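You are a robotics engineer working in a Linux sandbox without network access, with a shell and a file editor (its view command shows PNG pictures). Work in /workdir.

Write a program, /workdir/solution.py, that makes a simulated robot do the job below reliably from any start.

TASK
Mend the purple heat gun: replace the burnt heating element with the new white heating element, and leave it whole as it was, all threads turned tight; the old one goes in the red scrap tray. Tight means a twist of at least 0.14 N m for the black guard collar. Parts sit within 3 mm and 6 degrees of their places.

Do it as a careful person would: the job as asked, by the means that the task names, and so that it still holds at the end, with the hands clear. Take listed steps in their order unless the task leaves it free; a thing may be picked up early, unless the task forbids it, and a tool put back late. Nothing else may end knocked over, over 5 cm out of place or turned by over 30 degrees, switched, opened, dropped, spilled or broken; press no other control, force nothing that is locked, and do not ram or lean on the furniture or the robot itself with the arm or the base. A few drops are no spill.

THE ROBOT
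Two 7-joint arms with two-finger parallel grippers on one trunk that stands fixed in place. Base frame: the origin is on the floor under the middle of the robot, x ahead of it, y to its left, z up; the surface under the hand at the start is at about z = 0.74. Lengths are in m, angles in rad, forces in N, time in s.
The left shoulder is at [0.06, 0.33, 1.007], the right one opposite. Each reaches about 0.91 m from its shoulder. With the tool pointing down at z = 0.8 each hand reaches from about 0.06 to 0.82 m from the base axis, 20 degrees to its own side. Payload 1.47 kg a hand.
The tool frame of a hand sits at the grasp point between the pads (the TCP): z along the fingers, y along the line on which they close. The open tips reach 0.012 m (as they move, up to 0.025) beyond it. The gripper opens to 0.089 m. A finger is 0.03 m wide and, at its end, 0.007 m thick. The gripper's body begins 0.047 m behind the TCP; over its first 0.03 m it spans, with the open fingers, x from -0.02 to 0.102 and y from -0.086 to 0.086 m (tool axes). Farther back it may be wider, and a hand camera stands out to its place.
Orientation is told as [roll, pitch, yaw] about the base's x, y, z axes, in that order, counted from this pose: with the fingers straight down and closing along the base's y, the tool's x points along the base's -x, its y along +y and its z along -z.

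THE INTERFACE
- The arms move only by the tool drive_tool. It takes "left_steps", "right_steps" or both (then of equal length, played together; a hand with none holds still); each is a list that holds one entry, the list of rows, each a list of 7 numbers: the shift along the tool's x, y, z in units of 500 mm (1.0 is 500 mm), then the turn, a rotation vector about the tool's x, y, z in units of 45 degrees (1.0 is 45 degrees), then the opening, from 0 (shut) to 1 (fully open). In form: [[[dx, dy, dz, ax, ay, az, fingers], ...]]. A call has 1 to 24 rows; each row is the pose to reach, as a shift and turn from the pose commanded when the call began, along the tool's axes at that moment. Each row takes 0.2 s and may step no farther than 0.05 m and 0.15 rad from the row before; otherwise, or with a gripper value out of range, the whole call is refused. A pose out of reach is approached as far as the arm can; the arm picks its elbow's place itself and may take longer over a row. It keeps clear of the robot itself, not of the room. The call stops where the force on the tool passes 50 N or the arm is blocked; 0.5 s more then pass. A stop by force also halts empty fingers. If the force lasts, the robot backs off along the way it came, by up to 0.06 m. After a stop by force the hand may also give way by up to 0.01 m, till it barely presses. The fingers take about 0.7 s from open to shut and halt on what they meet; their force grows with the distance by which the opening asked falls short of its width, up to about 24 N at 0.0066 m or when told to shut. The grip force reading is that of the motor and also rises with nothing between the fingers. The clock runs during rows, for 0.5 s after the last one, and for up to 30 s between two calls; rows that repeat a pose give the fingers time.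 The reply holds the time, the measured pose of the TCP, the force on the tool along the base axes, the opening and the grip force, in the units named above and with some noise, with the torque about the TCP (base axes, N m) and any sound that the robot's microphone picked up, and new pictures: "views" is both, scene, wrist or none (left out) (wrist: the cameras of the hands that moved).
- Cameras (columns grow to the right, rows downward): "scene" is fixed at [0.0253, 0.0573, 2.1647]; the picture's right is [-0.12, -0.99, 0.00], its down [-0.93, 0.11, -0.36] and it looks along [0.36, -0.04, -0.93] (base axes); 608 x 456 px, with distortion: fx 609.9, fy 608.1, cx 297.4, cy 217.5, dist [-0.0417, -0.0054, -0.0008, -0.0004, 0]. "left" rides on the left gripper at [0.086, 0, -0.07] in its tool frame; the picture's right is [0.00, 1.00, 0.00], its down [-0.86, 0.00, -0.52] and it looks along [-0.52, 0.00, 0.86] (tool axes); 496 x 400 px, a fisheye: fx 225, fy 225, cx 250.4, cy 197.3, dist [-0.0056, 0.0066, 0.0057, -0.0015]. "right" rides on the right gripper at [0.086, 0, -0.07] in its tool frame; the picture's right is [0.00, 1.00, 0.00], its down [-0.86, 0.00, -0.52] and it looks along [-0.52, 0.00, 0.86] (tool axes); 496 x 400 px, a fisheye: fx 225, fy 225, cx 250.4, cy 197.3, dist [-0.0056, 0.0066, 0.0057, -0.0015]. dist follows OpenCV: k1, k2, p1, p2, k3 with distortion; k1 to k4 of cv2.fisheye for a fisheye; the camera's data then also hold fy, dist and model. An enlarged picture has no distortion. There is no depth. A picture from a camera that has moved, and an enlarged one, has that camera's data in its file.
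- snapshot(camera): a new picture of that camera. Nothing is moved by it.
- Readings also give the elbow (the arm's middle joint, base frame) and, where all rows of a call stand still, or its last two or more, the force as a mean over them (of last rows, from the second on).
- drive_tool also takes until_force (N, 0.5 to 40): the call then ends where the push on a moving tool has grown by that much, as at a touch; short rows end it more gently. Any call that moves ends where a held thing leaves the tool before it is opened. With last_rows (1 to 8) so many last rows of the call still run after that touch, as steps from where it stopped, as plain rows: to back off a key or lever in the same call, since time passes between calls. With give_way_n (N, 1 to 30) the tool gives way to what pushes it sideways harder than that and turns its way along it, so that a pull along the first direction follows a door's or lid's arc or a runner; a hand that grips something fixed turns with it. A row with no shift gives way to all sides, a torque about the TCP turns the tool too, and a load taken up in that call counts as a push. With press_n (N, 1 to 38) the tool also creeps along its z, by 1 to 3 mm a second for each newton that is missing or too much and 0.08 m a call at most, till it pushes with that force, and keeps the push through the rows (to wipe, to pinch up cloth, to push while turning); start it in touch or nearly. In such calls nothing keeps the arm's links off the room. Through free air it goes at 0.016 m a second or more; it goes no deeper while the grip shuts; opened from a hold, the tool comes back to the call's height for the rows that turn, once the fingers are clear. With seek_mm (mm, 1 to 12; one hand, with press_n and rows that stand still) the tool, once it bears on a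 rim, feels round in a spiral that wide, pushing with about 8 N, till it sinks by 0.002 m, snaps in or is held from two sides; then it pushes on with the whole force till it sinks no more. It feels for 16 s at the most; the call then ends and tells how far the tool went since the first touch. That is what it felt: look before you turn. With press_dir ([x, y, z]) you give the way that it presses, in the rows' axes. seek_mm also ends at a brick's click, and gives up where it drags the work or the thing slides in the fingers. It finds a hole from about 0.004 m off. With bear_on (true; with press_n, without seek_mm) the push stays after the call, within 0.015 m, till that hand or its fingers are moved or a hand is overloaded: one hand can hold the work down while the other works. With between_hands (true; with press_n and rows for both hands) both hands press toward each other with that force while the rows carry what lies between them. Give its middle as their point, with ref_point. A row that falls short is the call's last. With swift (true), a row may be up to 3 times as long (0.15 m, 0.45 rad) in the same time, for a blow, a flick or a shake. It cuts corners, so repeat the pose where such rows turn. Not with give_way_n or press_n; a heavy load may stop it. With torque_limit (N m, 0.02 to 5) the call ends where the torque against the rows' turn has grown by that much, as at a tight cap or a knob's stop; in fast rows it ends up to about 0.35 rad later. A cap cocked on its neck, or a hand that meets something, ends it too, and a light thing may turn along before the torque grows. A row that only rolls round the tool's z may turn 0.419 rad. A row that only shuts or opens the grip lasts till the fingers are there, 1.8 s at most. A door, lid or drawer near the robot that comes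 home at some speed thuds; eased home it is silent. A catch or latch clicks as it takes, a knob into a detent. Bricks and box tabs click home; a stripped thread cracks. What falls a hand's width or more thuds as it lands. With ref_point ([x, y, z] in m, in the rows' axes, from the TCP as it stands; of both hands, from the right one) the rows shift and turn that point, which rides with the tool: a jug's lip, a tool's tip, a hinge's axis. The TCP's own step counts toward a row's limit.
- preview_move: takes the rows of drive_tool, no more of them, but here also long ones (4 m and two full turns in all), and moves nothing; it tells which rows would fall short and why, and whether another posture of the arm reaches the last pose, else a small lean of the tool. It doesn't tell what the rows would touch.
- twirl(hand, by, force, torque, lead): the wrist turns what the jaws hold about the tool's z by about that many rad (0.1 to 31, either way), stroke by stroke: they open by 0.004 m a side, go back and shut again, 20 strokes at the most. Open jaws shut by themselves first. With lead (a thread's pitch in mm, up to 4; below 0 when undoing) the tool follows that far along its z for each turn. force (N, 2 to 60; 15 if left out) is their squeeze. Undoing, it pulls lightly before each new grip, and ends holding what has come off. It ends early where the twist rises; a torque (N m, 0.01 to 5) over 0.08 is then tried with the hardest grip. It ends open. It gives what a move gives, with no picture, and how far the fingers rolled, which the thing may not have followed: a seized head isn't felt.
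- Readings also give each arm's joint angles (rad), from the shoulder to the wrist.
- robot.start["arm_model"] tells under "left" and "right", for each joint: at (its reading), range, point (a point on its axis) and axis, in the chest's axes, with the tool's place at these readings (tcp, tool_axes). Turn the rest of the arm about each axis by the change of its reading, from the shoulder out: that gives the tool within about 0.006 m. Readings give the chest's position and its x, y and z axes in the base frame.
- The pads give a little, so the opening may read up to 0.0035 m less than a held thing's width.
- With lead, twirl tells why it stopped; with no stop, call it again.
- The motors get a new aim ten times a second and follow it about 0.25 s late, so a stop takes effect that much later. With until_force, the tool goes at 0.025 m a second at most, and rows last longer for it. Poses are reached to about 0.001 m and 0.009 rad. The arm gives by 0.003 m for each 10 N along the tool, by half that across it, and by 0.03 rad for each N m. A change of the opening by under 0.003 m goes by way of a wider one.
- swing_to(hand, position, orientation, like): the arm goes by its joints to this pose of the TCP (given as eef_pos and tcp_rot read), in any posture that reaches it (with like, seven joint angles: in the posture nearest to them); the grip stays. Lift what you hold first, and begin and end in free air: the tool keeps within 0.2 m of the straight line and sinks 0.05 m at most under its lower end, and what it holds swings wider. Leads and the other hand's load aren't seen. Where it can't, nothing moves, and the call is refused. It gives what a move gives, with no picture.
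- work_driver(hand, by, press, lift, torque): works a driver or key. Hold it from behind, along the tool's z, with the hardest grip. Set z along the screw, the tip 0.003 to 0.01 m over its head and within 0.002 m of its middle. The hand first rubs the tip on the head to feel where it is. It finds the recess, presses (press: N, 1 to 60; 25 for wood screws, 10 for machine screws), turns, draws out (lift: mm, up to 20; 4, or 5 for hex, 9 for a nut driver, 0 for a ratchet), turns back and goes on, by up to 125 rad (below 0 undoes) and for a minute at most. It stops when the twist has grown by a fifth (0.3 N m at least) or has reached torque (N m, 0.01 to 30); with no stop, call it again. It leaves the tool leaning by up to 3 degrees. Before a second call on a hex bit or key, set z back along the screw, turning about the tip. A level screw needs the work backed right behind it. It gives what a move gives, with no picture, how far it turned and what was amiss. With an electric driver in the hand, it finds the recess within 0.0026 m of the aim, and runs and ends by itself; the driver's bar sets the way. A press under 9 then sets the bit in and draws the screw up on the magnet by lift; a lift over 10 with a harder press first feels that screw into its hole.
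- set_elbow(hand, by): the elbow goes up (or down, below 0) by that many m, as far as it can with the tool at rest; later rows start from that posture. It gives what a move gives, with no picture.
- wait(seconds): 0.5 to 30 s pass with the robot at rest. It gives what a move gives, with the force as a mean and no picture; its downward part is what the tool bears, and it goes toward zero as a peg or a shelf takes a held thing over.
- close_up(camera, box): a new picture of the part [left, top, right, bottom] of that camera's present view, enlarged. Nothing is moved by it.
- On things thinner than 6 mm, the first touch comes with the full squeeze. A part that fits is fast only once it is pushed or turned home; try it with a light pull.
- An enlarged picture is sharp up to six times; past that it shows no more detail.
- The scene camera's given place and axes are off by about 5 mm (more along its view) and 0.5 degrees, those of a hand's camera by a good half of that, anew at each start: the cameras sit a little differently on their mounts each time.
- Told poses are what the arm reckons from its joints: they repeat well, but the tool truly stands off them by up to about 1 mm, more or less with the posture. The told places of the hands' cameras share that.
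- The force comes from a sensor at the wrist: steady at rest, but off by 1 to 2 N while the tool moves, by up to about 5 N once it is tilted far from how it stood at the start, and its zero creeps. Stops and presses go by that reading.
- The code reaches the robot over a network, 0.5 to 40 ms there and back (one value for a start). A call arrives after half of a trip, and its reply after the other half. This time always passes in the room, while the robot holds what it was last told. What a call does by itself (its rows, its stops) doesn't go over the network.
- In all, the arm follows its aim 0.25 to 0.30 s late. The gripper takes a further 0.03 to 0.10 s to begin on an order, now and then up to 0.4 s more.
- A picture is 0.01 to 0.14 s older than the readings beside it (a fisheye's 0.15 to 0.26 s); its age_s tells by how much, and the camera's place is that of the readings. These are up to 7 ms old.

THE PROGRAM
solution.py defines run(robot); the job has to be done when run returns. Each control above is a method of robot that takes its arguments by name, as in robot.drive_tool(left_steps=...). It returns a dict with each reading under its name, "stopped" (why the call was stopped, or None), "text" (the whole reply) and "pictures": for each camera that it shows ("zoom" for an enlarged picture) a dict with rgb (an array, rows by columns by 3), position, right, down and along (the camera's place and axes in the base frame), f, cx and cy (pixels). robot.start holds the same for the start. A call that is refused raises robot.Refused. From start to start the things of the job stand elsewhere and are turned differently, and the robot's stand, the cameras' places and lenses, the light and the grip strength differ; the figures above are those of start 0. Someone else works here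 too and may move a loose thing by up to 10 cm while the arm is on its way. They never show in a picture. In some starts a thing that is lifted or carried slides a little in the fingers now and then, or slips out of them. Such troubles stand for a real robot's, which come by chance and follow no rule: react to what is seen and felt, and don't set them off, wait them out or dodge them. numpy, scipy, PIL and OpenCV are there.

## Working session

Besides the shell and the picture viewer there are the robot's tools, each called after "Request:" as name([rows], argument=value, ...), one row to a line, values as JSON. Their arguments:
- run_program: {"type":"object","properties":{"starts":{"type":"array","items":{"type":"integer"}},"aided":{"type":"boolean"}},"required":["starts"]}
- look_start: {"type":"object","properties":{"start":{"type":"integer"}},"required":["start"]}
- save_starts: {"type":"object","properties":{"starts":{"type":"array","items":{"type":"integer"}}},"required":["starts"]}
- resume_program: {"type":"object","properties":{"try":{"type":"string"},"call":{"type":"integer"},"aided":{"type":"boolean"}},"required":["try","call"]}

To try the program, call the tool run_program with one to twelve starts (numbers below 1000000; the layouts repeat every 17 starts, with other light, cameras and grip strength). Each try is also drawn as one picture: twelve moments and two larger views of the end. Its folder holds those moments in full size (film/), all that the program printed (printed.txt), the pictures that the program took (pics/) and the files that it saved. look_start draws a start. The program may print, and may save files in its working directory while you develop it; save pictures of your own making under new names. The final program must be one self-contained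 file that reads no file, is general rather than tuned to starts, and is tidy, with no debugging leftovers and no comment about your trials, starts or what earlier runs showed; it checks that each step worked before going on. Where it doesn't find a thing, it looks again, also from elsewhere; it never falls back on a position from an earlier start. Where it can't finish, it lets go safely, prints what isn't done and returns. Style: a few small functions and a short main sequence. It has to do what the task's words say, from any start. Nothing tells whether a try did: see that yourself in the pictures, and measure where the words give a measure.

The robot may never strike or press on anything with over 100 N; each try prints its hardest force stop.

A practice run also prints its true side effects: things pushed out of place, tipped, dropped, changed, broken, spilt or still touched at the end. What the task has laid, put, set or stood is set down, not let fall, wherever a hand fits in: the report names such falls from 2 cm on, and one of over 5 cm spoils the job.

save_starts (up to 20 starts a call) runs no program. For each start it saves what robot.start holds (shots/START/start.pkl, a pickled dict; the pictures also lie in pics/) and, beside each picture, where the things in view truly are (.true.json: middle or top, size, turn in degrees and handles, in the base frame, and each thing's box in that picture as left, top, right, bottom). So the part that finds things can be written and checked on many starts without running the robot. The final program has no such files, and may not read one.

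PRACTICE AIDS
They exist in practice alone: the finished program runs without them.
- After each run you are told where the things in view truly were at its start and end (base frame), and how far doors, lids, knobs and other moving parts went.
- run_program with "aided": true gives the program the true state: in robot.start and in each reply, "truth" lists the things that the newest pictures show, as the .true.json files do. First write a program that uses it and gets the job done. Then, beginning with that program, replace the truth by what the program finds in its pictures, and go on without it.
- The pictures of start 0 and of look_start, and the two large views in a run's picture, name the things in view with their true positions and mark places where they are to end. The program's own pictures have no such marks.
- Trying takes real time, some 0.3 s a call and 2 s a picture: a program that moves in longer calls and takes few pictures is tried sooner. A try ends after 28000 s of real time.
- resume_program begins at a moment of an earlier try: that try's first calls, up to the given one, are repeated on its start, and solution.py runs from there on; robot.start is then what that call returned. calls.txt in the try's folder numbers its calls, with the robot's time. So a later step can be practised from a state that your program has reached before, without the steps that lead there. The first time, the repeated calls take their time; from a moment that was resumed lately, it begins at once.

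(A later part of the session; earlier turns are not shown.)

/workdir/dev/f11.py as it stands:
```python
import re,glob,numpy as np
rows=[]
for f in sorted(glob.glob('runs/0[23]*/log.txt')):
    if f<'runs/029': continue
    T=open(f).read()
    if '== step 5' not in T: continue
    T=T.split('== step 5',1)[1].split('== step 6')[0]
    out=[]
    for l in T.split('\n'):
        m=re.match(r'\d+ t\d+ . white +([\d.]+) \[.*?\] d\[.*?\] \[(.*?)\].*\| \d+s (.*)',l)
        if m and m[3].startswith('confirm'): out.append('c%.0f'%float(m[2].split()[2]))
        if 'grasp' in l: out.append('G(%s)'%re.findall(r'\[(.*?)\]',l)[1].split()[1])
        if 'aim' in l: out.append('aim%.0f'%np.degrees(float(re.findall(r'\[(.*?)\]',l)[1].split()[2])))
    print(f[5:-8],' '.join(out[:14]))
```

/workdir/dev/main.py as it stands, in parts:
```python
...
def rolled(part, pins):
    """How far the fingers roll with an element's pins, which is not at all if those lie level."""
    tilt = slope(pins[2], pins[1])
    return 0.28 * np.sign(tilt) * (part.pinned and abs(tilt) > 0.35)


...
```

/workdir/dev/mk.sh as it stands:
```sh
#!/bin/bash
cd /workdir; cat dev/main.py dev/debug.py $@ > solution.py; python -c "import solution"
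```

```bash
cd /workdir; sed -i "s/if 'grasp' in l:/if l.startswith('   grasp'):/; s/if 'aim' in l:/if l.startswith('   aim'):/" dev/f11.py; python dev/f11.py
```

```text
029_start14 c9 G(0.96) aim-4 aim-12
029_start33 c12 G(0.96) aim-12 aim-12
029_start35 c-3 G(0.96) aim1 aim5
029_start8 c10 G(0.96) aim-11 aim-11
030_start44 c-10 G(0.97) aim12 aim12
030_start46 c-33 G(0.) c-12 G(0.96) aim12 aim13
030_start49 c-3 G(0.96) aim-1 aim7
030_start51 c-14 G(0.97) aim11 aim12
030_start54 c-12 G(0.96) aim12 aim11
030_start57 c11 G(0.96) c40 c50 G(-0.) c15 G(0.96) aim-17 aim-16
031_start60 c-34 c-34 G(0.) c-18 G(0.96) aim19 aim19
031_start61 c11 G(0.96) aim-10 aim-10
031_start62 c-10 G(0.96) aim11 aim11
031_start63 c-12 c-12 G(0.96) aim11 aim12
031_start64 c12 G(0.96) aim-7 aim-10
031_start66 c34 G(0.) c13 G(0.96) aim-4 aim-6
031_start67 c15 G(0.97) aim-9 aim-12
031_start69 c17 G(0.96) aim-17 aim-17
031_start70 c12 G(0.96) aim-11 aim-11
031_start72 c-10 G(0.96) aim11 aim11
031_start73 c-10 G(0.96) aim12 aim12
032_start65 c9 G(0.96) aim-3 aim-11
032_start74 c-11 G(0.96) aim13 aim11
032_start75 c-13 G(0.96) aim14 aim12
032_start76 c-11 G(0.96) aim11 aim11
032_start77 c-12 G(0.97) aim13 aim13
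032_start78 c-10 G(0.96) aim11 aim5 aim16 c-9 G(0.96) aim11 aim10
033_start79 c9 G(0.96) aim-11 aim-11
033_start80 c33 G(0.) c12 G(0.96) aim-9 aim-9
033_start81 c-10 G(0.96) aim14 aim12
033_start82 c17 G(0.96) aim-13 aim-13
033_start83 c34 G(-0.) c11 G(0.96) aim-12 aim-12
033_start84 c-56 G(0.) c-2 G(0.) c-11 G(-0.) c-11 G(0.) c-10 G(0.) c-10 G(0.) c-10 G(0.)
033_start85 c-10 G(0.96) aim12 aim12
033_start86 c12 G(0.96) aim-7 aim-11
033_start87 c-10 G(0.96) aim11 aim11
033_start88 c-12 G(0.96) aim12 aim12
033_start89 c-10 G(0.96) aim12 aim12
033_start90 c11 G(0.96) aim-12 aim-11
034_start100 c11 G(0.96) aim-9 aim-10
034_start101 c24 c13 G(0.) c-18 G(0.97) aim11 aim11
034_start84 c14 G(0.96) aim-12 aim-12
034_start91 c-11 G(0.96) aim12 aim11
034_start92 c-23 c-12 G(-0.01) c11 G(0.95) aim-13 aim-13
034_start93 c-5 G(0.96) aim6 aim8
034_start94 c-10 G(0.96) aim13 aim10
034_start95 c-12 G(0.97) aim12 aim13
034_start96 c-21 c-6 G(0.) c21 c8 G(0.) c-21 c-5 G(0.) c16 G(0.96) aim-8 aim-8
034_start97 c-10 G(0.95) aim12 aim12
034_start98 c12 G(0.96) aim-8 aim-9
034_start99 c11 G(0.96) aim-11 aim-11
```

```bash
cd /workdir; sed -i 's/(part.pinned and abs(tilt) > 0.35)/(part.pinned and abs(tilt) > 0.48)/' dev/main.py; grep -n "abs(tilt)" dev/main.py; cp dev/main.py dev/main_v12.py; dev/mk.sh
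```

```text
647:    return 0.28 * np.sign(tilt) * (part.pinned and abs(tilt) > 0.48)
```

Request:
run_program(starts=[102,103,104,105,106,107,108,109,110,111,112,113], aided=false)

```text
start 102: the program ran to its end; ended at 910 s after 392 calls; force stops 0; side effects: none; picture: runs/035_start102/film.png
truly, at the start (base frame, m): steel nozzle tube middle [0.595, -0.08, 0.899], turned -90.0 degrees; white heating element middle [0.503, -0.054, 0.753], turned -177.0 degrees; black guard collar middle [0.595, -0.08, 0.87], turned -90.0 degrees; red scrap tray top [0.585, -0.375, 0.744], turned -90.0 degrees; purple heat gun middle [0.595, -0.137, 0.81], turned -90.0 degrees; spares block middle [0.585, 0.13, 0.749], turned -90.0 degrees; red scrap tray middle [0.585, -0.375, 0.757], turned -90.0 degrees
truly, at the end (base frame, m): steel nozzle tube middle [0.596, -0.081, 0.899], turned -3.0 degrees; white heating element middle [0.596, -0.081, 0.89], turned -90.0 degrees; black guard collar middle [0.596, -0.081, 0.87], turned -116.0 degrees; burnt heating element middle [0.588, -0.369, 0.757], turned -180.0 degrees; red scrap tray top [0.585, -0.375, 0.744], turned -90.0 degrees; red scrap tray middle [0.585, -0.375, 0.757], turned -90.0 degrees
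TROUBLE ('the tube slipped out of the fingers',) lose<drive<rise<travel<over_gun<put_on<refit_tube call 260
Trouble: the tube slipped out of the fingers
TROUBLE ('the tube slipped out of the fingers',) lose<drive<lower<travel<set_down<put_aside<fetch<put call 308
Trouble: the tube slipped out of the fingers

start 103: the program ran to its end; ended at 730 s after 320 calls; force stops 0; side effects: none; picture: runs/035_start103/film.png
truly, at the start (base frame, m): steel nozzle tube middle [0.545, 0.02, 0.899], turned -90.0 degrees; white heating element middle [0.429, -0.053, 0.753], turned -174.0 degrees; black guard collar middle [0.545, 0.02, 0.87], turned -90.0 degrees; burnt heating element middle [0.545, 0.02, 0.89], turned -90.0 degrees; red scrap tray top [0.535, -0.275, 0.744], turned -90.0 degrees; red scrap tray middle [0.535, -0.275, 0.757], turned -90.0 degrees; purple heat gun middle [0.545, -0.037, 0.81], turned -90.0 degrees; spares block middle [0.535, 0.23, 0.749], turned -90.0 degrees
truly, at the end (base frame, m): steel nozzle tube middle [0.545, 0.02, 0.899], turned -73.0 degrees; white heating element middle [0.545, 0.019, 0.89], turned -91.0 degrees; black guard collar middle [0.545, 0.019, 0.87], turned 83.0 degrees; burnt heating element middle [0.541, -0.269, 0.757], turned 180.0 degrees; red scrap tray top [0.535, -0.275, 0.744], turned -90.0 degrees; red scrap tray middle [0.535, -0.275, 0.757], turned -90.0 degrees
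TROUBLE ('the white element is not between the fingers',) lose<take_up<grasp<close_in<pick<lay_out call 77
Trouble: the white element is not between the fingers

start 104: the program ran to its end; ended at 646 s after 292 calls; force stops 0; side effects: none; picture: runs/035_start104/film.png
truly, at the start (base frame, m): steel nozzle tube middle [0.545, 0.07, 0.899], turned -90.0 degrees; white heating element middle [0.359, 0.208, 0.753], turned 89.0 degrees; black guard collar middle [0.545, 0.07, 0.87], turned -90.0 degrees; burnt heating element middle [0.545, 0.07, 0.89], turned -90.0 degrees; red scrap tray top [0.535, -0.225, 0.744], turned -90.0 degrees; purple heat gun middle [0.545, 0.013, 0.81], turned -90.0 degrees; spares block middle [0.535, 0.28, 0.749], turned -90.0 degrees; red scrap tray middle [0.535, -0.225, 0.757], turned -90.0 degrees; heat gun leaflet middle [0.722, 0.225, 0.873], turned -87.0 degrees
truly, at the end (base frame, m): steel nozzle tube middle [0.545, 0.069, 0.899], turned -116.0 degrees; white heating element middle [0.545, 0.069, 0.89], turned 90.0 degrees; black guard collar middle [0.545, 0.069, 0.87], turned 82.0 degrees; burnt heating element middle [0.534, -0.219, 0.757], turned 180.0 degrees; red scrap tray top [0.535, -0.225, 0.744], turned -90.0 degrees; spares block middle [0.535, 0.28, 0.749], turned -90.0 degrees
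TROUBLE ('the tube slipped out of the fingers',) lose<drive<rise<travel<set_down<put_aside<take_off call 117
Trouble: the tube slipped out of the fingers

start 105: the program ran to its end; ended at 648 s after 281 calls; force stops 0; side effects: none; picture: runs/035_start105/film.png
truly, at the start (base frame, m): steel nozzle tube middle [0.645, 0.07, 0.899], turned -90.0 degrees; white heating element middle [0.53, 0.375, 0.753], turned 3.0 degrees; black guard collar middle [0.645, 0.07, 0.87], turned -90.0 degrees; burnt heating element middle [0.645, 0.07, 0.89], turned -90.0 degrees; red scrap tray top [0.635, -0.225, 0.744], turned -90.0 degrees; purple heat gun middle [0.645, 0.013, 0.81], turned -90.0 degrees; red scrap tray middle [0.635, -0.225, 0.757], turned -90.0 degrees
truly, at the end (base frame, m): steel nozzle tube middle [0.644, 0.069, 0.899], turned -80.0 degrees; white heating element middle [0.645, 0.069, 0.89], turned 90.0 degrees; black guard collar middle [0.645, 0.069, 0.87], turned 84.0 degrees; burnt heating element middle [0.638, -0.221, 0.757], turned 179.0 degrees; red scrap tray top [0.635, -0.225, 0.744], turned -90.0 degrees

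start 106: the program ran to its end; ended at 652 s after 285 calls; force stops 0; side effects: none; picture: runs/035_start106/film.png
truly, at the start (base frame, m): steel nozzle tube middle [0.495, -0.08, 0.899], turned -90.0 degrees; white heating element middle [0.387, -0.164, 0.753], turned -82.0 degrees; black guard collar middle [0.495, -0.08, 0.87], turned -90.0 degrees; burnt heating element middle [0.495, -0.08, 0.89], turned -90.0 degrees; red scrap tray top [0.485, -0.375, 0.744], turned -90.0 degrees; purple heat gun middle [0.495, -0.137, 0.81], turned -90.0 degrees; red scrap tray middle [0.485, -0.375, 0.757], turned -90.0 degrees; spares block middle [0.485, 0.13, 0.749], turned -90.0 degrees
truly, at the end (base frame, m): steel nozzle tube middle [0.496, -0.081, 0.899], turned -124.0 degrees; white heating element middle [0.496, -0.081, 0.89], turned 90.0 degrees; black guard collar middle [0.496, -0.081, 0.87], turned -131.0 degrees; burnt heating element middle [0.484, -0.371, 0.757], turned -180.0 degrees; red scrap tray top [0.485, -0.375, 0.744], turned -90.0 degrees; red scrap tray middle [0.485, -0.375, 0.757], turned -90.0 degrees

start 107: the program ran to its end; ended at 691 s after 314 calls; force stops 0; side effects: none; picture: runs/035_start107/film.png
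truly, at the start (base frame, m): steel nozzle tube middle [0.545, -0.03, 0.899], turned -90.0 degrees; white heating element middle [0.438, -0.104, 0.753], turned 20.0 degrees; black guard collar middle [0.545, -0.03, 0.87], turned -90.0 degrees; red scrap tray top [0.535, -0.325, 0.744], turned -90.0 degrees; purple heat gun middle [0.545, -0.087, 0.81], turned -90.0 degrees; spares block middle [0.535, 0.18, 0.749], turned -90.0 degrees; red scrap tray middle [0.535, -0.325, 0.757], turned -90.0 degrees
truly, at the end (base frame, m): steel nozzle tube middle [0.546, -0.031, 0.899], turned -114.0 degrees; white heating element middle [0.546, -0.031, 0.89], turned 89.0 degrees; black guard collar middle [0.546, -0.031, 0.87], turned -127.0 degrees; burnt heating element middle [0.537, -0.322, 0.757], turned -180.0 degrees; red scrap tray top [0.535, -0.325, 0.744], turned -90.0 degrees; red scrap tray middle [0.535, -0.325, 0.757], turned -90.0 degrees

start 108: the program ran to its end; ended at 830 s after 301 calls; force stops 0; side effects: none; picture: runs/035_start108/film.png
truly, at the start (base frame, m): steel nozzle tube middle [0.545, -0.03, 0.899], turned -90.0 degrees; white heating element middle [0.552, 0.113, 0.753], turned 106.0 degrees; black guard collar middle [0.545, -0.03, 0.87], turned -90.0 degrees; burnt heating element middle [0.545, -0.03, 0.89], turned -90.0 degrees; red scrap tray top [0.535, -0.325, 0.744], turned -90.0 degrees; purple heat gun middle [0.545, -0.087, 0.81], turned -90.0 degrees; red scrap tray middle [0.535, -0.325, 0.757], turned -90.0 degrees
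truly, at the end (base frame, m): steel nozzle tube middle [0.546, -0.031, 0.899], turned -133.0 degrees; white heating element middle [0.546, -0.031, 0.89], turned 89.0 degrees; black guard collar middle [0.546, -0.031, 0.87], turned 39.0 degrees; burnt heating element middle [0.536, -0.318, 0.757], turned -180.0 degrees; red scrap tray top [0.535, -0.325, 0.744], turned -90.0 degrees; red scrap tray middle [0.535, -0.325, 0.757], turned -90.0 degrees
TROUBLE ('the collar does not come off',) lose<unscrew<pick<take_off call 89
Trouble: the collar does not come off
TROUBLE ('the collar does not come off',) lose<unscrew<pick<take_off call 102
Trouble: the collar does not come off

start 109: the program ran to its end; ended at 687 s after 291 calls; force stops 0; side effects: none; picture: runs/035_start109/film.png
truly, at the start (base frame, m): steel nozzle tube middle [0.595, -0.03, 0.899], turned -90.0 degrees; white heating element middle [0.671, 0.193, 0.753], turned 47.0 degrees; black guard collar middle [0.595, -0.03, 0.87], turned -90.0 degrees; burnt heating element middle [0.595, -0.03, 0.89], turned -90.0 degrees; red scrap tray top [0.585, -0.325, 0.744], turned -90.0 degrees; purple heat gun middle [0.595, -0.086, 0.81], turned -90.0 degrees
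truly, at the end (base frame, m): steel nozzle tube middle [0.596, -0.031, 0.899], turned -110.0 degrees; white heating element middle [0.596, -0.031, 0.89], turned 90.0 degrees; black guard collar middle [0.596, -0.031, 0.87], turned -114.0 degrees; burnt heating element middle [0.585, -0.32, 0.757], turned -180.0 degrees; red scrap tray top [0.585, -0.325, 0.744], turned -90.0 degrees; red scrap tray middle [0.585, -0.325, 0.757], turned -90.0 degrees
TROUBLE ('the white element is not between the fingers',) lose<take_up<grasp<close_in<pick<lay_out call 66
Trouble: the white element is not between the fingers

start 110: the program ran to its end; ended at 629 s after 272 calls; force stops 0; side effects: none; picture: runs/035_start110/film.png
truly, at the start (base frame, m): steel nozzle tube middle [0.595, 0.02, 0.899], turned -90.0 degrees; white heating element middle [0.449, 0.008, 0.753], turned 141.0 degrees; black guard collar middle [0.595, 0.02, 0.87], turned -90.0 degrees; burnt heating element middle [0.595, 0.02, 0.89], turned -90.0 degrees; red scrap tray top [0.585, -0.275, 0.744], turned -90.0 degrees; purple heat gun middle [0.595, -0.037, 0.81], turned -90.0 degrees
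truly, at the end (base frame, m): steel nozzle tube middle [0.595, 0.02, 0.899], turned -76.0 degrees; white heating element middle [0.596, 0.02, 0.89], turned 90.0 degrees; black guard collar middle [0.596, 0.02, 0.87], turned 80.0 degrees; burnt heating element middle [0.588, -0.271, 0.757], turned -180.0 degrees; red scrap tray top [0.585, -0.275, 0.744], turned -90.0 degrees

start 111: the program ran to its end; ended at 651 s after 290 calls; force stops 0; side effects: none; picture: runs/035_start111/film.png
truly, at the start (base frame, m): steel nozzle tube middle [0.495, 0.07, 0.899], turned -90.0 degrees; white heating element middle [0.517, 0.187, 0.753], turned -107.0 degrees; black guard collar middle [0.495, 0.07, 0.87], turned -90.0 degrees; burnt heating element middle [0.495, 0.07, 0.89], turned -90.0 degrees; red scrap tray top [0.485, -0.225, 0.744], turned -90.0 degrees; purple heat gun middle [0.495, 0.013, 0.81], turned -90.0 degrees; red scrap tray middle [0.485, -0.225, 0.757], turned -90.0 degrees; spares block middle [0.485, 0.28, 0.749], turned -90.0 degrees; heat gun leaflet middle [0.674, 0.233, 0.873], turned -92.0 degrees
truly, at the end (base frame, m): steel nozzle tube middle [0.495, 0.069, 0.899], turned -67.0 degrees; white heating element middle [0.494, 0.069, 0.89], turned 90.0 degrees; black guard collar middle [0.494, 0.069, 0.87], turned 89.0 degrees; burnt heating element middle [0.486, -0.22, 0.757], turned -180.0 degrees; red scrap tray top [0.485, -0.225, 0.744], turned -90.0 degrees; spares block middle [0.485, 0.28, 0.749], turned -90.0 degrees; red scrap tray middle [0.485, -0.225, 0.757], turned -90.0 degrees

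start 112: the program ran to its end; ended at 623 s after 271 calls; force stops 0; side effects: none; picture: runs/035_start112/film.png
truly, at the start (base frame, m): steel nozzle tube middle [0.595, 0.07, 0.899], turned -90.0 degrees; white heating element middle [0.392, 0.207, 0.753], turned -27.0 degrees; black guard collar middle [0.595, 0.07, 0.87], turned -90.0 degrees; burnt heating element middle [0.595, 0.07, 0.89], turned -90.0 degrees; red scrap tray top [0.585, -0.225, 0.744], turned -90.0 degrees; purple heat gun middle [0.595, 0.013, 0.81], turned -90.0 degrees; red scrap tray middle [0.585, -0.225, 0.757], turned -90.0 degrees
truly, at the end (base frame, m): steel nozzle tube middle [0.595, 0.069, 0.899], turned -73.0 degrees; white heating element middle [0.595, 0.069, 0.89], turned 90.0 degrees; black guard collar middle [0.595, 0.069, 0.87], turned 83.0 degrees; burnt heating element middle [0.586, -0.221, 0.757], turned 180.0 degrees; red scrap tray top [0.585, -0.225, 0.744], turned -90.0 degrees

start 113: the program ran to its end; ended at 1434 s after 524 calls; force stops 0; side effects: hg element broken; picture: runs/035_start113/film.png
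truly, at the start (base frame, m): steel nozzle tube middle [0.595, -0.08, 0.899], turned -90.0 degrees; white heating element middle [0.727, -0.121, 0.753], turned -52.0 degrees; black guard collar middle [0.595, -0.08, 0.87], turned -90.0 degrees; burnt heating element middle [0.595, -0.08, 0.89], turned -90.0 degrees; red scrap tray top [0.585, -0.375, 0.744], turned -90.0 degrees; purple heat gun middle [0.595, -0.137, 0.81], turned -90.0 degrees; spares block middle [0.585, 0.13, 0.749], turned -90.0 degrees
truly, at the end (base frame, m): steel nozzle tube middle [0.497, -0.051, 0.759], turned -163.0 degrees; white heating element middle [5.349, 0.129, -60.0], turned -3.0 degrees; black guard collar middle [0.426, 0.15, 0.755], turned -91.0 degrees; burnt heating element middle [0.585, -0.371, 0.757], turned -180.0 degrees; red scrap tray top [0.585, -0.375, 0.744], turned -90.0 degrees; red scrap tray middle [0.585, -0.375, 0.757], turned -90.0 degrees
TROUBLE ('the tube slipped out of the fingers',) lose<drive<travel<set_down<put_aside<take_off call 132
Trouble: the tube slipped out of the fingers
TROUBLE ('the white element is not to be seen',) search<pick<fetch<plug_in call 245
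Trouble: the white element is not to be seen
TROUBLE ('the white element is not to be seen',) search<recover call 299
Trouble: the white element is not to be seen
TROUBLE ('the white element is not to be seen',) search<recover call 355
Trouble: the white element is not to be seen
TROUBLE ('the white element is not to be seen',) search<recover call 410
Trouble: the white element is not to be seen
TROUBLE ('the white element is not to be seen',) search<recover call 467
Trouble: the white element is not to be seen
TROUBLE ('the white element is not to be seen',) search<recover call 522
Trouble: the white element is not to be seen
Not done: plug in the white element; put the tube back; screw the collar on tight
```

```bash
cd /workdir; sed -n '/== step 1/,/TROUBLE.*not to be seen/p' runs/035_start113/log.txt | grep -v "patch" | cut -c1-190 | head -90
```

```text
== step 1 lay out the white element call 42 t 54.5
   travel l [0.473 0.02  1.025] [ 0.    0.   -0.04] 34s [ 0.3  0.1  0.4  1.7 -0.1  1.3 -2.5] search<lay_out
011 t62 l white  0.16 [0.6023, -0.0106, 0.7575] d[129.1 -30.8   2.5] [-95.3   0.    0. ]  | 4s spy<search<lay_out
   travel l [0.433 0.12  1.025] [0.   0.   0.09] 5s [ 0.2 -0.2  0.3  2.1  0.1  1.3 -2.6] search<lay_out
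012 t67 l white  0.15 [0.5681, 0.1738, 0.7587] d[134.8  53.8   3.7] [-93.1  -1.9   0. ]  | 4s spy<search<lay_out
   travel l [0.635 0.126 1.025] [0.   0.   0.26] 6s [ 0.2  0.5  0.2  1.2 -0.1  1.5 -2.5] search<lay_out
013 t73 l white  0.34 [0.7114, 0.1036, 0.7686] d[ 58.2 -16.4  13.6] [180. -90.   0.]  | 4s spy<search<lay_out
014 t73 l white  0.25 [0.71, 0.1028, 0.7744] d[-1.4 -0.8 19.4] [180. -90.   0.]  | 3s spy<search<lay_out
   travel l [0.433 0.36  1.025] [0.   0.   0.68] 9s [-0.1 -0.4  0.   2.2  0.   1.3 -2.5] search<lay_out
015 t82 l white  0.10 [0.3605, 0.4755, 0.7686] d[-72.8 115.5  13.6] [180. -90.   0.]  | 4s spy<search<lay_out
   travel r [ 0.433 -0.12   1.025] [ 0.    0.   -0.09] 33s [ 0.2 -0.2  0.3  2.1  0.   1.2 -2.6] search<lay_out
016 t92 r white  0.13 [0.5682, -0.0072, 0.7584] d[134.9 112.8   3.4] [102.1  -3.4  -0. ]  | 4s spy<search<lay_out
   travel l [0.653 0.36  1.025] [0.   0.   0.65] 13s [-0.   0.4 -0.   1.3  0.   1.4 -2.6] search<lay_out
017 t102 l white  0.40 [0.6828, 0.3042, 0.759] d[ 29.6 -55.8   4. ] [-175.1    5.     0. ]  | 4s spy<search<lay_out
018 t102 l white  0.28 [0.6983, 0.3204, 0.7551] d[15.4 16.2  0.1] [ 3.8 -4.7  0. ]  | 3s spy<search<lay_out
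019 t102 l white  0.28 [0.7029, 0.2346, 0.7685] d[ 0.6  0.  13.5] [180. -90.   0.]  | 3s spy<search<lay_out
020 t102 l white  0.18 [0.7347, 0.4022, 0.7514] d[-11.9 -17.9  -3.6] [-73.5   4.9   0. ]  | 3s spy<search<lay_out
   travel r [ 0.635 -0.126  1.025] [ 0.    0.   -0.26] 23s [ 0.2  0.5  0.2  1.2 -0.1  1.4 -2.5] search<lay_out
021 t122 r white  0.62 [0.7189, -0.1284, 0.7512] d[65.7 -8.4 -3.8] [-142.1    3.8    0. ]  | 4s spy<search<lay_out
022 t122 r white  1.10 [0.7248, -0.1213, 0.7534] d[ 5.9  7.1 -1.6] [38.4  0.4 -0. ]  | 3s spy<search<lay_out
   travel r [ 0.715 -0.129  0.821] [ 0.    0.   -2.47] 15s [ 0.3  0.9  0.   1.1 -0.   1.1 -0.4] close_in<pick<lay_out
023 t146 r white  1.35 [0.7261, -0.1204, 0.7528] d[ 1.3  1.  -2.2] [38.   0.2 -1.2]  | 3s confirm<close_in<pick<lay_out
   grasp r white element [0.7167, -0.1278, 0.7699] [ 0.   -0.   -2.47] open 0.0257 load 0.4 room 0.0200 clutter 34
   travel r [ 0.423 -0.102  0.835] [ 0.   -0.   -1.57] 14s [ 0.3  0.1  0.2  2.4 -0.   0.7 -1. ] set_down<put_aside<lay_out
024 t170 r white  0.93 [0.4215, -0.0887, 0.8167] d[-1.8  0.1 12.9] [  0.   -1.6 178.4]  | 3s measure_hold<set_down<put_aside<lay_out
025 t170 r white  1.06 [0.4216, -0.0876, 0.8181] d[0.1 1.1 1.4] [ 0.3 -0.5 10.6]  | 1s measure_hold<set_down<put_aside<lay_out
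   touch True r [0.4246, -0.1035, 0.7699] open 0.0257 set_down<put_aside<lay_out
== step 2 unscrew the collar call 95 t 189.0
   travel r [ 0.593 -0.08   0.977] [ 0.    0.   -0.16] 5s [ 0.3  0.4  0.2  1.5 -0.1  1.3 -2.5] over_gun<sight<unscrew<pick<take_off
026 t194 r tube 1.52 [0.5937, -0.0797, 0.8985] d[ 0.4  0.1 -0.5] [-0.  0.  0.]  | 0s sight<unscrew<pick<take_off
   >> 260.9 right ['fingers rolled: -12.915', 'strokes: 5', 'stopped: it has come off its thread and is still held'] twirl<unscrew<pick<take_off
   travel r [0.424 0.15  0.841] [ 0.  -0.  -0.2] 14s [ 0.5  0.6  0.6  1.6 -0.4  1.  -1.8] set_down<put_aside<take_off
027 t274 r collar 1.15 [0.4228, 0.1497, 0.8192] d[-1.2  0.2 12.8] [0.1 0.9 0. ]  | 2s measure_hold<set_down<put_aside<take_off
028 t274 r collar 1.04 [0.4227, 0.1499, 0.8195] d[-0.   0.2  0.3] [-0.1  0.1  0. ]  | 1s measure_hold<set_down<put_aside<take_off
   touch True r [0.4249, 0.15, 0.7772] open 0.0511 set_down<put_aside<take_off
== step 3 take off the tube call 119 t 291.6
   travel r [ 0.594 -0.08   0.966] [ 0.    0.   -0.16] 5s [ 0.   0.5  0.5  1.5 -0.2  1.2 -2.4] close_in<pick<take_off
029 t298 r tube 1.57 [0.5917, -0.08, 0.8992] d[-1.9 -0.3  0.6] [-0.   0.7  0. ]  | 0s confirm<close_in<pick<take_off
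   grasp r tube [0.5917, -0.08, 0.9162] [ 0.   -0.   -0.16] open 0.0324 load 0.2 room -0.0218 clutter 34
   >> 312.5 right ['heard: thud', 'stopped in row 7 (right hand): the held thing left the tool'] drive<travel<set_down<put_aside<take_off
TROUBLE ('the tube slipped out of the fingers',) lose<drive<travel<set_down<put_aside<take_off call 132
   travel r [0.423 0.03  0.855] [ 0.   -0.01 -0.2 ] 6s [ 0.2  0.1  0.7  1.8 -0.1  1.2 -2.1] set_down<put_aside<take_off
Trouble: the tube slipped out of the fingers
   >> 314.5 right ['heard: crash'] drive<travel<over_gun<fell_back<search<recover
   travel r [ 0.594 -0.08   1.012] [ 0.    0.   -0.16] 2s [ 0.   0.4  0.5  1.4 -0.2  1.4 -2.4] over_gun<fell_back<search<recover
030 t314 r tube 0.27 [0.5859, -0.0771, 0.8977] d[ -7.8   2.6 -33.3] [ 7.7 -6.1  0. ]  | 1s fell_back<search<recover
   travel l [0.424 0.029 1.025] [ 0.    0.   -0.09] 205s [ 0.3 -0.   0.4  1.9  0.   1.3 -2.6] search<recover
031 t324 l tube 1.36 [0.4991, -0.0502, 0.7544] d[ 74.7 -79.4 -20.6] [-87.1 -15.  -89.2]  | 4s spy<search<recover
032 t324 l tube 1.33 [0.4984, -0.05, 0.7555] d[ -0.7   0.1 -19.5] [-86.7 -15.1 -89.1]  | 3s spy<search<recover
== step 3 take off the tube call 140 t 323.5
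== step 4 put the burnt element in the tray call 140 t 323.5
   travel l [ 0.594 -0.019  0.868] [ 0.   -0.9  -1.57] 16s [0.3 0.5 0.  1.8 1.2 0.9 1.1] gun_held<pick<fetch<scrap
   travel r [ 0.584 -0.08   0.965] [ 0.   -0.61  0.  ] 6s [ 0.1  0.1  0.4  2.1 -0.7  0.5 -2.1] close_in<pick<fetch<scrap
033 t364 r burnt  1.04 [0.5911, -0.0798, 0.8895] d[-2.1  0.   0. ] [-0.1 -0.3  0. ]  | 1s confirm<close_in<pick<fetch<scrap
   grasp r burnt element [0.5813, -0.0797, 0.9154] [ 0.   -0.61 -0.  ] open 0.0261 load -0.2 room -0.0219 clutter 1813
   >> 372.8 right ['heard: pop'] drive<draw_off<close_in<pick<fetch<scrap
   travel r [ 0.445 -0.507  1.012] [ 0.    0.96 -1.57] 22s [-0.6  0.3 -0.2  1.7  0.7  1.9 -2.5] look_for_tray<scrap
   travel r [ 0.584 -0.395  0.832] [ 0.    0.96 -1.57] 10s [-0.4  0.7 -0.   1.6  0.8  1.5 -2.4] set_down<scrap
034 t405 r burnt  0.77 [0.5815, -0.3712, 0.8195] d[-1.2  0.5 11.6] [-0.1  0.4  0.1]  | 2s measure_hold<set_down<scrap
035 t405 r burnt  0.95 [0.5815, -0.3713, 0.8197] d[ 0.  -0.1  0.2] [-0.  -0.1  5.4]  | 1s measure_hold<set_down<scrap
   touch True r [0.5852, -0.3956, 0.7706] open 0.0257 set_down<scrap
036 t419 r burnt  1.14 [0.584, -0.3706, 0.7573] d[-0.2 -0.6  2.3] [90.5  0.3  9.6]  | 3s confirm<scrap
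   travel r [ 0.444 -0.51   1.012] [ 0.    0.96 -1.57] 8s [-0.7  0.3 -0.1  1.7  0.7  1.9 -2.4] look_for_tray<scrap
== step 5 plug in the white element call 186 t 427.0
   travel r [ 0.423 -0.116  0.818] [ 0.    0.96 -1.57] 12s [-0.2  0.2  0.3  2.5  1.4  0.9 -2.6] close_in<pick<fetch<plug_in
037 t440 r white  0.14 [0.4393, -0.0863, 0.7582] d[15.9  3.5  3.2] [-166.2   -0.6  -47.6]  | 3s confirm<close_in<pick<fetch<plug_in
   travel r [ 0.423 -0.09   1.025] [ 0.    0.   -0.02] 10s [ 0.  -0.2  0.5  2.   0.1  1.3 -2.6] search<pick<fetch<plug_in
038 t450 r white  0.25 [0.5, -0.0294, 0.7512] d[76.6 60.3 -3.8] [10.3 -1.9  0. ]  | 4s spy<search<pick<fetch<plug_in
   travel r [ 0.434 -0.12   1.025] [ 0.    0.   -0.09] 5s [-0.1 -0.2  0.5  2.1  0.1  1.3 -2.6] search<pick<fetch<plug_in
039 t455 r white  0.21 [0.4996, -0.0311, 0.7532] d[65.9 88.9 -1.8] [ 8.4 -4.2  0. ]  | 4s spy<search<pick<fetch<plug_in
   travel r [ 0.635 -0.127  1.025] [ 0.    0.   -0.26] 6s [ 0.   0.5  0.5  1.2 -0.2  1.5 -2.4] search<pick<fetch<plug_in
040 t461 r white  0.30 [0.7732, -0.0125, 0.7534] d[119.5 107.5  -1.6] [99.1 -0.8  0. ]  | 4s spy<search<pick<fetch<plug_in
041 t461 r white  0.15 [0.7734, -0.0217, 0.7514] d[ 0.2 -9.2 -3.6] [-75.2   3.6   0. ]  | 3s spy<search<pick<fetch<plug_in
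   travel r [ 0.434 -0.36   1.025] [ 0.    0.   -0.68] 9s [-0.3 -0.4  0.2  2.2  0.1  1.3 -2.6] search<pick<fetch<plug_in
042 t470 r white  0.13 [0.5427, -0.2364, 0.7688] d[109.1 123.6  13.8] [180. -90.   0.]  | 4s spy<search<pick<fetch<plug_in
   travel r [ 0.654 -0.36   1.025] [ 0.    0.   -0.65] 6s [-0.2  0.4  0.3  1.3 -0.1  1.4 -2.5] search<pick<fetch<plug_in
043 t476 r white  0.23 [0.6612, -0.3016, 0.7588] d[ 7.5 58.4  3.8] [178.3  -2.    0. ]  | 4s spy<search<pick<fetch<plug_in
   travel l [0.434 0.12  1.025] [0.   0.   0.09] 98s [ 0.2 -0.2  0.2  2.1  0.   1.3 -2.6] search<pick<fetch<plug_in
044 t485 l white  0.20 [0.4555, 0.1664, 0.7515] d[21.8 46.4 -3.5] [-173.8    3.8    0. ]  | 4s spy<search<pick<fetch<plug_in
   travel l [0.635 0.127 1.025] [0.   0.   0.26] 6s [ 0.2  0.5  0.2  1.2 -0.1  1.4 -2.5] search<pick<fetch<plug_in
045 t491 l white  0.34 [0.7066, 0.1028, 0.7741] d[ 52.9 -17.2  19.1] [180. -90.   0.]  | 4s spy<search<pick<fetch<plug_in
046 t491 l white  0.25 [0.712, 0.1265, 0.7685] d[ 5.4 23.7 13.5] [180. -90.   0.]  | 3s spy<search<pick<fetch<plug_in
   travel l [0.434 0.36  1.025] [0.   0.   0.68] 9s [-0.1 -0.4 -0.   2.2 -0.   1.3 -2.5] search<pick<fetch<plug_in
047 t500 l white  0.10 [0.3613, 0.4763, 0.7686] d[-72.3 116.3  13.6] [180. -90.   0.]  | 4s spy<search<pick<fetch<plug_in
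   travel l [0.654 0.36  1.025] [0.   0.   0.65] 6s [-0.   0.4 -0.   1.3  0.   1.4 -2.5] search<pick<fetch<plug_in
048 t506 l white  0.39 [0.6822, 0.3231, 0.7588] d[ 28.5 -36.9   3.8] [-175.1    5.     0. ]  | 4s spy<search<pick<fetch<plug_in
049 t506 l white  0.29 [0.6981, 0.3199, 0.7552] d[15.9 -3.2  0.2] [ 4.7 -4.5 -0. ]  | 3s spy<search<pick<fetch<plug_in
050 t506 l white  0.28 [0.7028, 0.2345, 0.7686] d[-0.7  0.  13.6] [180. -90.   0.]  | 3s spy<search<pick<fetch<plug_in
051 t506 l white  0.20 [0.7663, 0.4113, 0.7512] d[22.2 -8.9 -3.8] [-78.2  -4.1   0. ]  | 3s spy<search<pick<fetch<plug_in
   travel r [ 0.423 -0.09   1.025] [ 0.    0.   -2.02] 43s [-0.3 -0.2  0.8  2.   0.1  1.3 -0.7] search<pick<fetch<plug_in
```

```bash
cd /workdir; sed -n '/== step 2/,/== step 3/p;/== step 7/,$p' runs/035_start108/log.txt | grep -v "patch" | cut -c1-250; for s in 103 109; do echo "=== $s"; sed -n '/== step 1/,/== step 2/p' runs/035_start$s/log.txt | grep -v "patch" | cut -c1-190; done
```

```text
== step 2 unscrew the collar call 80 t 146.4
   travel r [ 0.545 -0.03   0.977] [ 0.    0.   -0.05] 83s [ 0.3  0.4  0.3  1.6 -0.1  1.2 -2.5] over_gun<sight<unscrew<pick<take_off
019 t159 r tube 1.51 [0.5458, -0.0298, 0.8989] d[ 0.6 -0.  -0.1] [-0.  0.  0.]  | 0s sight<unscrew<pick<take_off
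   >> 248.3 right ['fingers rolled: -15.341', 'strokes: 7', 'stopped: the twist at the wrist rose to the torque asked for'] twirl<unscrew<pick<take_off
TROUBLE ('the collar does not come off',) lose<unscrew<pick<take_off call 89
Trouble: the collar does not come off
   travel r [ 0.546 -0.03   1.012] [ 0.    0.   -0.05] 0s [ 0.1  0.4  0.5  1.5 -0.2  1.3 -2.2] over_gun<fell_back<search<recover
020 t253 r collar 0.98 [0.5434, -0.0312, 0.8746] d[ -2.5  -1.3 -27.4] [0.2 3.1 0. ]  | 1s fell_back<search<recover
== step 2 unscrew the collar call 94 t 253.1
   travel r [ 0.546 -0.03   0.977] [ 0.    0.   -0.05] 3s [ 0.1  0.4  0.6  1.6 -0.2  1.2 -2.4] over_gun<sight<unscrew<pick<take_off
021 t256 r tube 1.53 [0.5448, -0.031, 0.8987] d[-1.  -1.2 -0.3] [-0.  0.  0.]  | 0s sight<unscrew<pick<take_off
   >> 340.9 right ['fingers rolled: -13.282', 'strokes: 6'] twirl<unscrew<pick<take_off
TROUBLE ('the collar does not come off',) lose<unscrew<pick<take_off call 102
Trouble: the collar does not come off
   travel r [ 0.545 -0.031  1.012] [ 0.    0.   -0.05] 8s [ 0.5  0.3  0.   1.5 -0.   1.3 -2.5] over_gun<fell_back<search<recover
022 t353 r collar 1.03 [0.5437, -0.0306, 0.8757] d[ -1.1   0.4 -26.3] [ 0.4  1.7 -0. ]  | 1s fell_back<search<recover
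== step 2 unscrew the collar call 110 t 353.3
   travel r [ 0.545 -0.031  0.977] [ 0.    0.   -0.05] 3s [ 0.5  0.3  0.   1.6 -0.   1.2 -2.5] over_gun<sight<unscrew<pick<take_off
023 t356 r tube 1.53 [0.5441, -0.0308, 0.8989] d[-0.8  0.2 -0.1] [-0.  0.  0.]  | 0s sight<unscrew<pick<take_off
   >> 428.1 right ['fingers rolled: -8.098', 'strokes: 6', 'stopped: it has come off its thread and is still held'] twirl<unscrew<pick<take_off
   travel r [0.374 0.18  0.841] [ 0.   0.  -0.2] 15s [ 0.7  0.6  0.4  1.6 -0.3  1.  -1.7] set_down<put_aside<take_off
024 t443 r collar 1.20 [0.3742, 0.1812, 0.81] d[-0.   1.5  4.1] [-0.3  0.8  0. ]  | 3s measure_hold<set_down<put_aside<take_off
025 t443 r collar 1.10 [0.3742, 0.1813, 0.8105] d[-0.1  0.   0.4] [ 0.3  0.  -0. ]  | 1s measure_hold<set_down<put_aside<take_off
   touch True r [0.3741, 0.1795, 0.7859] open 0.05 set_down<put_aside<take_off
== step 3 take off the tube call 132 t 462.0
== step 7 screw the collar on tight call 261 t 714.2
   travel r [ 0.545 -0.029  0.977] [ 0.    0.   -0.05] 2s [ 0.1  0.4  0.5  1.6 -0.2  1.2 -2.4] over_gun<sight<put_on<refit_collar
046 t716 r tube 1.59 [0.5451, -0.0293, 0.8987] d[-0.3  0.  -0.3] [-0.  0.  0.]  | 1s sight<put_on<refit_collar
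   travel r [0.374 0.181 0.825] [0.   0.   0.42] 13s [ 0.5  0.7  0.6  1.6 -0.4  1.  -2.3] close_in<pick<fetch<put_on<refit_collar
047 t731 r collar 1.33 [0.3738, 0.1804, 0.7551] d[-0.4 -0.5 -1.9] [-0.  0.  0.]  | 1s confirm<close_in<pick<fetch<put_on<refit_collar
   grasp r collar [0.3738, 0.1804, 0.7751] [-0.    0.    0.42] open 0.0512 load -0.0 room 0.0200 clutter 740
   travel r [ 0.545 -0.029  1.012] [ 0.    0.   -0.05] 6s [ 0.1  0.4  0.5  1.5 -0.2  1.3 -2.4] over_gun<put_on<refit_collar
048 t742 r collar 1.09 [0.5464, -0.0277, 0.9914] d[-0.1  1.  13.9] [0.  0.6 0. ]  | 2s measure_hold<insert<put_on<refit_collar
049 t742 r collar 1.05 [0.5463, -0.0274, 0.9915] d[-0.2  0.3  0.1] [ 0.  0. -0.]  | 1s measure_hold<insert<put_on<refit_collar
   aim [0.5454, -0.0305, 0.8963] [-0.005 -0.006 -0.044]
   touch True r [0.5452, -0.0306, 0.8967] open 0.0512 sink<insert<put_on<refit_collar
   >> 808.5 right ['fingers rolled: 12.723', 'strokes: 6', 'stopped: the twist at the wrist rose to the torque asked for'] twirl<refit_collar
   travel r [ 0.545 -0.029  0.977] [ 0.    0.   -0.05] 13s [ 0.5  0.3  0.   1.6 -0.   1.2 -2.5] over_gun<sight<refit_collar
050 t822 r tube 1.51 [0.5465, -0.031, 0.8989] d[ 1.4 -1.7 -0.1] [-0.  0.  0.]  | 0s sight<refit_collar
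051 t822 r collar 0.82 [0.5458, -0.0312, 0.8701] d[-0.7 -0.2  0.1] [-0.  0.  0.]  | 1s refit_collar
=== 103
== step 1 lay out the white element call 48 t 67.6
   travel l [0.425 0.12  1.025] [0.   0.   0.08] 3s [ 0.2 -0.2  0.3  2.1  0.1  1.2 -2.6] search<lay_out
014 t70 l white  0.19 [0.5517, 0.1012, 0.7515] d[126.9 -19.3  -3.5] [90.8  4.4  0. ]  | 4s spy<search<lay_out
   travel l [0.385 0.12  1.025] [0.   0.   0.03] 5s [ 0.3 -0.3  0.3  2.2  0.1  1.3 -2.6] search<lay_out
015 t76 l white  0.19 [0.4232, -0.0149, 0.7573] d[  38.3 -134.9    2.3] [95.  -1.3  0. ]  | 4s spy<search<lay_out
   travel l [0.605 0.12  1.025] [0.   0.   0.23] 6s [ 0.2  0.4  0.2  1.4 -0.1  1.4 -2.5] search<lay_out
016 t82 l white  0.35 [0.7373, 0.1344, 0.7516] d[132.4  14.4  -3.4] [89.7 -1.9  0. ]  | 4s spy<search<lay_out
017 t82 l white  0.26 [0.7382, 0.1469, 0.7589] d[ 0.9 12.5  3.9] [89.1 -1.   0. ]  | 3s spy<search<lay_out
018 t82 l white  0.24 [0.6223, 0.1318, 0.7686] d[-0.7 -9.2 13.6] [180. -90.   0.]  | 3s spy<search<lay_out
019 t82 l white  0.20 [0.6883, 0.1362, 0.7514] d[24.4 22.9 -3.6] [93.4 -1.7  0. ]  | 3s spy<search<lay_out
   travel l [0.385 0.36  1.025] [0.   0.   0.69] 16s [-0.  -0.5 -0.   2.4 -0.   1.3 -2.5] search<lay_out
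020 t97 l white  0.17 [0.507, 0.267, 0.7761] d[122.1 -93.   21.1] [180. -90.   0.]  | 4s spy<search<lay_out
   travel l [0.605 0.36  1.025] [0.   0.   0.66] 6s [-0.   0.2 -0.   1.6  0.   1.3 -2.5] search<lay_out
021 t103 l white  0.39 [0.6303, 0.4113, 0.7687] d[25.4 51.3 13.7] [180. -90.   0.]  | 4s spy<search<lay_out
022 t103 l white  0.22 [0.6295, 0.4103, 0.7686] d[-0.8 -1.  13.6] [180. -90.   0.]  | 3s spy<search<lay_out
023 t103 l white  0.26 [0.6259, 0.2495, 0.7693] d[ 1.3 -0.6 14.3] [180. -90.   0.]  | 3s spy<search<lay_out
   travel r [ 0.385 -0.12   1.025] [ 0.    0.   -0.03] 78s [ 0.3 -0.3  0.3  2.2  0.1  1.3 -2.6] search<lay_out
024 t120 r white  0.70 [0.4252, -0.0549, 0.759] d[40.4 65.1  4. ] [-86.   -4.2  -0. ]  | 4s spy<search<lay_out
025 t120 r white  1.39 [0.4275, -0.0518, 0.7524] d[ 2.2  3.1 -2.6] [-83.5   2.1   0. ]  | 3s spy<search<lay_out
   travel r [ 0.426 -0.04   0.82 ] [0.   0.   1.68] 17s [ 0.5  0.2  0.2  2.2 -0.1  0.7  2.2] close_in<pick<lay_out
026 t144 r white  1.26 [0.4285, -0.0546, 0.7535] d[ 1.  -2.8 -1.5] [-84.3  -0.    1. ]  | 3s confirm<close_in<pick<lay_out
TROUBLE ('the white element is not between the fingers',) lose<take_up<grasp<close_in<pick<lay_out call 77
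   grasp r white element [0.4273, -0.0427, 0.7704] [-0.    0.01 -4.62] open 0.0 load 0.3 room -0.0054 clutter 550
Trouble: the white element is not between the fingers
   travel r [ 0.429 -0.055  1.025] [0.   0.   0.04] 9s [ 0.6 -0.1  0.   1.9  0.   1.3 -2.5] search<recover
027 t168 r white  0.73 [0.3522, -0.0252, 0.7529] d[-76.3  29.4  -2.1] [130.3  -0.2   0. ]  | 4s spy<search<recover
028 t168 r white  1.22 [0.3519, -0.0264, 0.7538] d[-0.3 -1.2 -1.2] [130.9   0.3   0. ]  | 3s spy<search<recover
== step 1 lay out the white element call 85 t 167.6
   travel r [ 0.36  -0.035  0.821] [ 0.    0.   -0.86] 11s [ 0.6  0.1  0.2  2.4 -0.   0.6 -1.5] close_in<pick<lay_out
029 t186 r white  1.29 [0.3546, -0.026, 0.7533] d[ 2.6  0.4 -1.7] [131.   -0.1  48.7]  | 3s confirm<close_in<pick<lay_out
   grasp r white element [0.3589, -0.0382, 0.7716] [ 0.28 -0.   -0.86] open 0.0256 load -0.0 room 0.0200 clutter 60
   travel r [ 0.381 -0.162  0.836] [-0.28 -0.01 -1.57] 14s [ 0.4  0.   0.   2.4  0.1  1.  -1.2] set_down<put_aside<lay_out
030 t210 r white  0.85 [0.3747, -0.1519, 0.8162] d[-0.  -2.  12.7] [  -0.    -0.6 -147.7]  | 2s measure_hold<set_down<put_aside<lay_out
031 t210 r white  0.82 [0.375, -0.1517, 0.8169] d[0.3 0.2 0.7] [-0.3 -0.7  2. ]  | 1s measure_hold<set_down<put_aside<lay_out
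   touch True r [0.381, -0.1596, 0.7717] open 0.0252 set_down<put_aside<lay_out
== step 2 unscrew the collar call 109 t 228.3
=== 109
== step 1 lay out the white element call 48 t 69.0
   travel l [0.475 0.068 1.025] [0.   0.   0.04] 34s [ 0.2  0.   0.3  1.8 -0.   1.3 -2.5] search<lay_out
014 t76 l white  0.20 [0.5896, 0.043, 0.751] d[114.4 -25.4  -4. ] [-84.3  -4.8  -0. ]  | 4s spy<search<lay_out
   travel l [0.435 0.12  1.025] [0.   0.   0.09] 5s [ 0.2 -0.2  0.3  2.1  0.   1.3 -2.6] search<lay_out
015 t81 l white  0.16 [0.5701, 0.0586, 0.7587] d[134.8 -61.4   3.7] [102.1   5.    0. ]  | 4s spy<search<lay_out
   travel l [0.635 0.127 1.025] [0.   0.   0.26] 6s [ 0.2  0.5  0.2  1.2 -0.1  1.4 -2.5] search<lay_out
016 t87 l white  0.60 [0.671, 0.193, 0.7522] d[15.7 73.  -2.8] [135.7   3.4   0. ]  | 4s spy<search<lay_out
017 t87 l white  1.32 [0.6685, 0.1927, 0.7552] d[-2.4 -0.3  0.2] [136.4   0.3   0. ]  | 3s spy<search<lay_out
   travel l [0.677 0.184 0.822] [ 0.    0.   -0.76] 19s [ 0.1  0.7  0.2  1.4 -0.1  1.   2.7] close_in<pick<lay_out
018 t114 l white  1.23 [0.6704, 0.1933, 0.7542] d[ 1.9  0.6 -0.8] [136.4   0.    1. ]  | 3s confirm<close_in<pick<lay_out
TROUBLE ('the white element is not between the fingers',) lose<take_up<grasp<close_in<pick<lay_out call 66
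   grasp l white element [0.6791, 0.185, 0.7712] [0.   0.   5.52] open 0.0 load -0.8 room 0.0200 clutter 420
Trouble: the white element is not between the fingers
   travel l [0.655 0.197 1.025] [0.   0.   0.38] 10s [ 0.2  0.5 -0.   1.2  0.   1.4 -2.5] search<recover
019 t138 l white  0.35 [0.6304, 0.2624, 0.7544] d[-40.1  69.1  -0.6] [-47.3  -2.3  -0. ]  | 4s spy<search<recover
020 t138 l white  1.11 [0.6219, 0.271, 0.7525] d[-8.4  8.5 -2.5] [134.8  -0.3   0. ]  | 3s spy<search<recover
== step 1 lay out the white element call 74 t 137.8
   travel l [0.63  0.262 0.819] [ 0.    0.   -0.79] 18s [ 0.   0.5  0.1  1.8 -0.1  0.8  2.5] close_in<pick<lay_out
021 t164 l white  1.23 [0.6245, 0.2719, 0.7539] d[ 2.6  0.9 -1.1] [133.2   0.  -10.4]  | 3s confirm<close_in<pick<lay_out
   grasp l white element [0.6327, 0.2631, 0.7709] [0.   0.   5.47] open 0.0256 load -1.3 room 0.0200 clutter 417
   travel l [ 0.425 -0.103  0.835] [ 0.    0.   -1.57] 15s [ 0.5  0.5  0.4  1.8 -0.2  0.9  2.6] set_down<put_aside<lay_out
022 t188 l white  0.81 [0.4255, -0.0906, 0.8179] d[ 0.2 -0.6 13.7] [ -0.6  -0.1 169.2]  | 2s measure_hold<set_down<put_aside<lay_out
023 t188 l white  0.86 [0.4255, -0.0902, 0.8187] d[0.  0.4 0.8] [ 0.  -0.3  0.4]  | 1s measure_hold<set_down<put_aside<lay_out
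   touch True l [0.4257, -0.1018, 0.7714] open 0.0256 set_down<put_aside<lay_out
== step 2 unscrew the collar call 100 t 206.8
```

```bash
cd /workdir; sed -n 78,112p runs/035_start108/calls.txt | cut -c1-220; echo; sed -n 126,136p runs/035_start113/calls.txt | cut -c1-260; ls runs/035_start113/film runs/035_start113/pics | head -40
```

```text
78 142.9 s drive_tool
79 144.7 s drive_tool
80 146.4 s drive_tool
81 147.6 s drive_tool
82 153.8 s swing_to
83 157.1 s drive_tool
84 159.2 s drive_tool
85 159.3 s close_up
86 160.9 s drive_tool
87 162.1 s drive_tool
88 165.6 s drive_tool
89 248.3 s twirl
90 249.4 s drive_tool
91 251.2 s drive_tool
92 253.1 s drive_tool
93 253.2 s close_up
94 253.2 s close_up
95 256.3 s drive_tool
96 256.4 s close_up
97 257.8 s drive_tool
98 259.1 s drive_tool
99 260.0 s drive_tool
100 261.0 s drive_tool
101 264.3 s drive_tool
102 340.9 s twirl
103 342.1 s drive_tool
104 343.8 s drive_tool
105 345.8 s drive_tool
106 347.9 s drive_tool
107 351.6 s swing_to
108 353.3 s drive_tool
109 353.4 s close_up
110 353.4 s close_up
111 356.5 s drive_tool
112 356.5 s close_up

126 301.2 s drive_tool
127 303.5 s drive_tool
128 304.8 s drive_tool
129 306.8 s drive_tool
130 308.6 s drive_tool
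131 310.2 s drive_tool
132 312.5 s drive_tool
133 314.5 s drive_tool
134 314.5 s close_up
135 314.6 s close_up
136 317.5 s drive_tool
runs/035_start113/film:
00_0s.png
01_35s.png
02_73s.png
03_117s.png
04_180s.png
05_309s.png
06_491s.png
07_685s.png
08_903s.png
09_1058s.png
10_1243s.png
11_1434s.png

runs/035_start113/pics:
000_left.json
000_left.png
000_right.json
000_right.png
000_scene.json
000_scene.png
002_left.json
002_left.png
004_right.json
004_right.png
005_left.json
005_left.png
006_right.json
006_right.png
007_left.json
007_left.png
008_right.json
008_right.png
013_zoom.json
013_zoom.png
023_zoom.json
023_zoom.png
025_zoom.json
025_zoom.png
028_zoom.json
```

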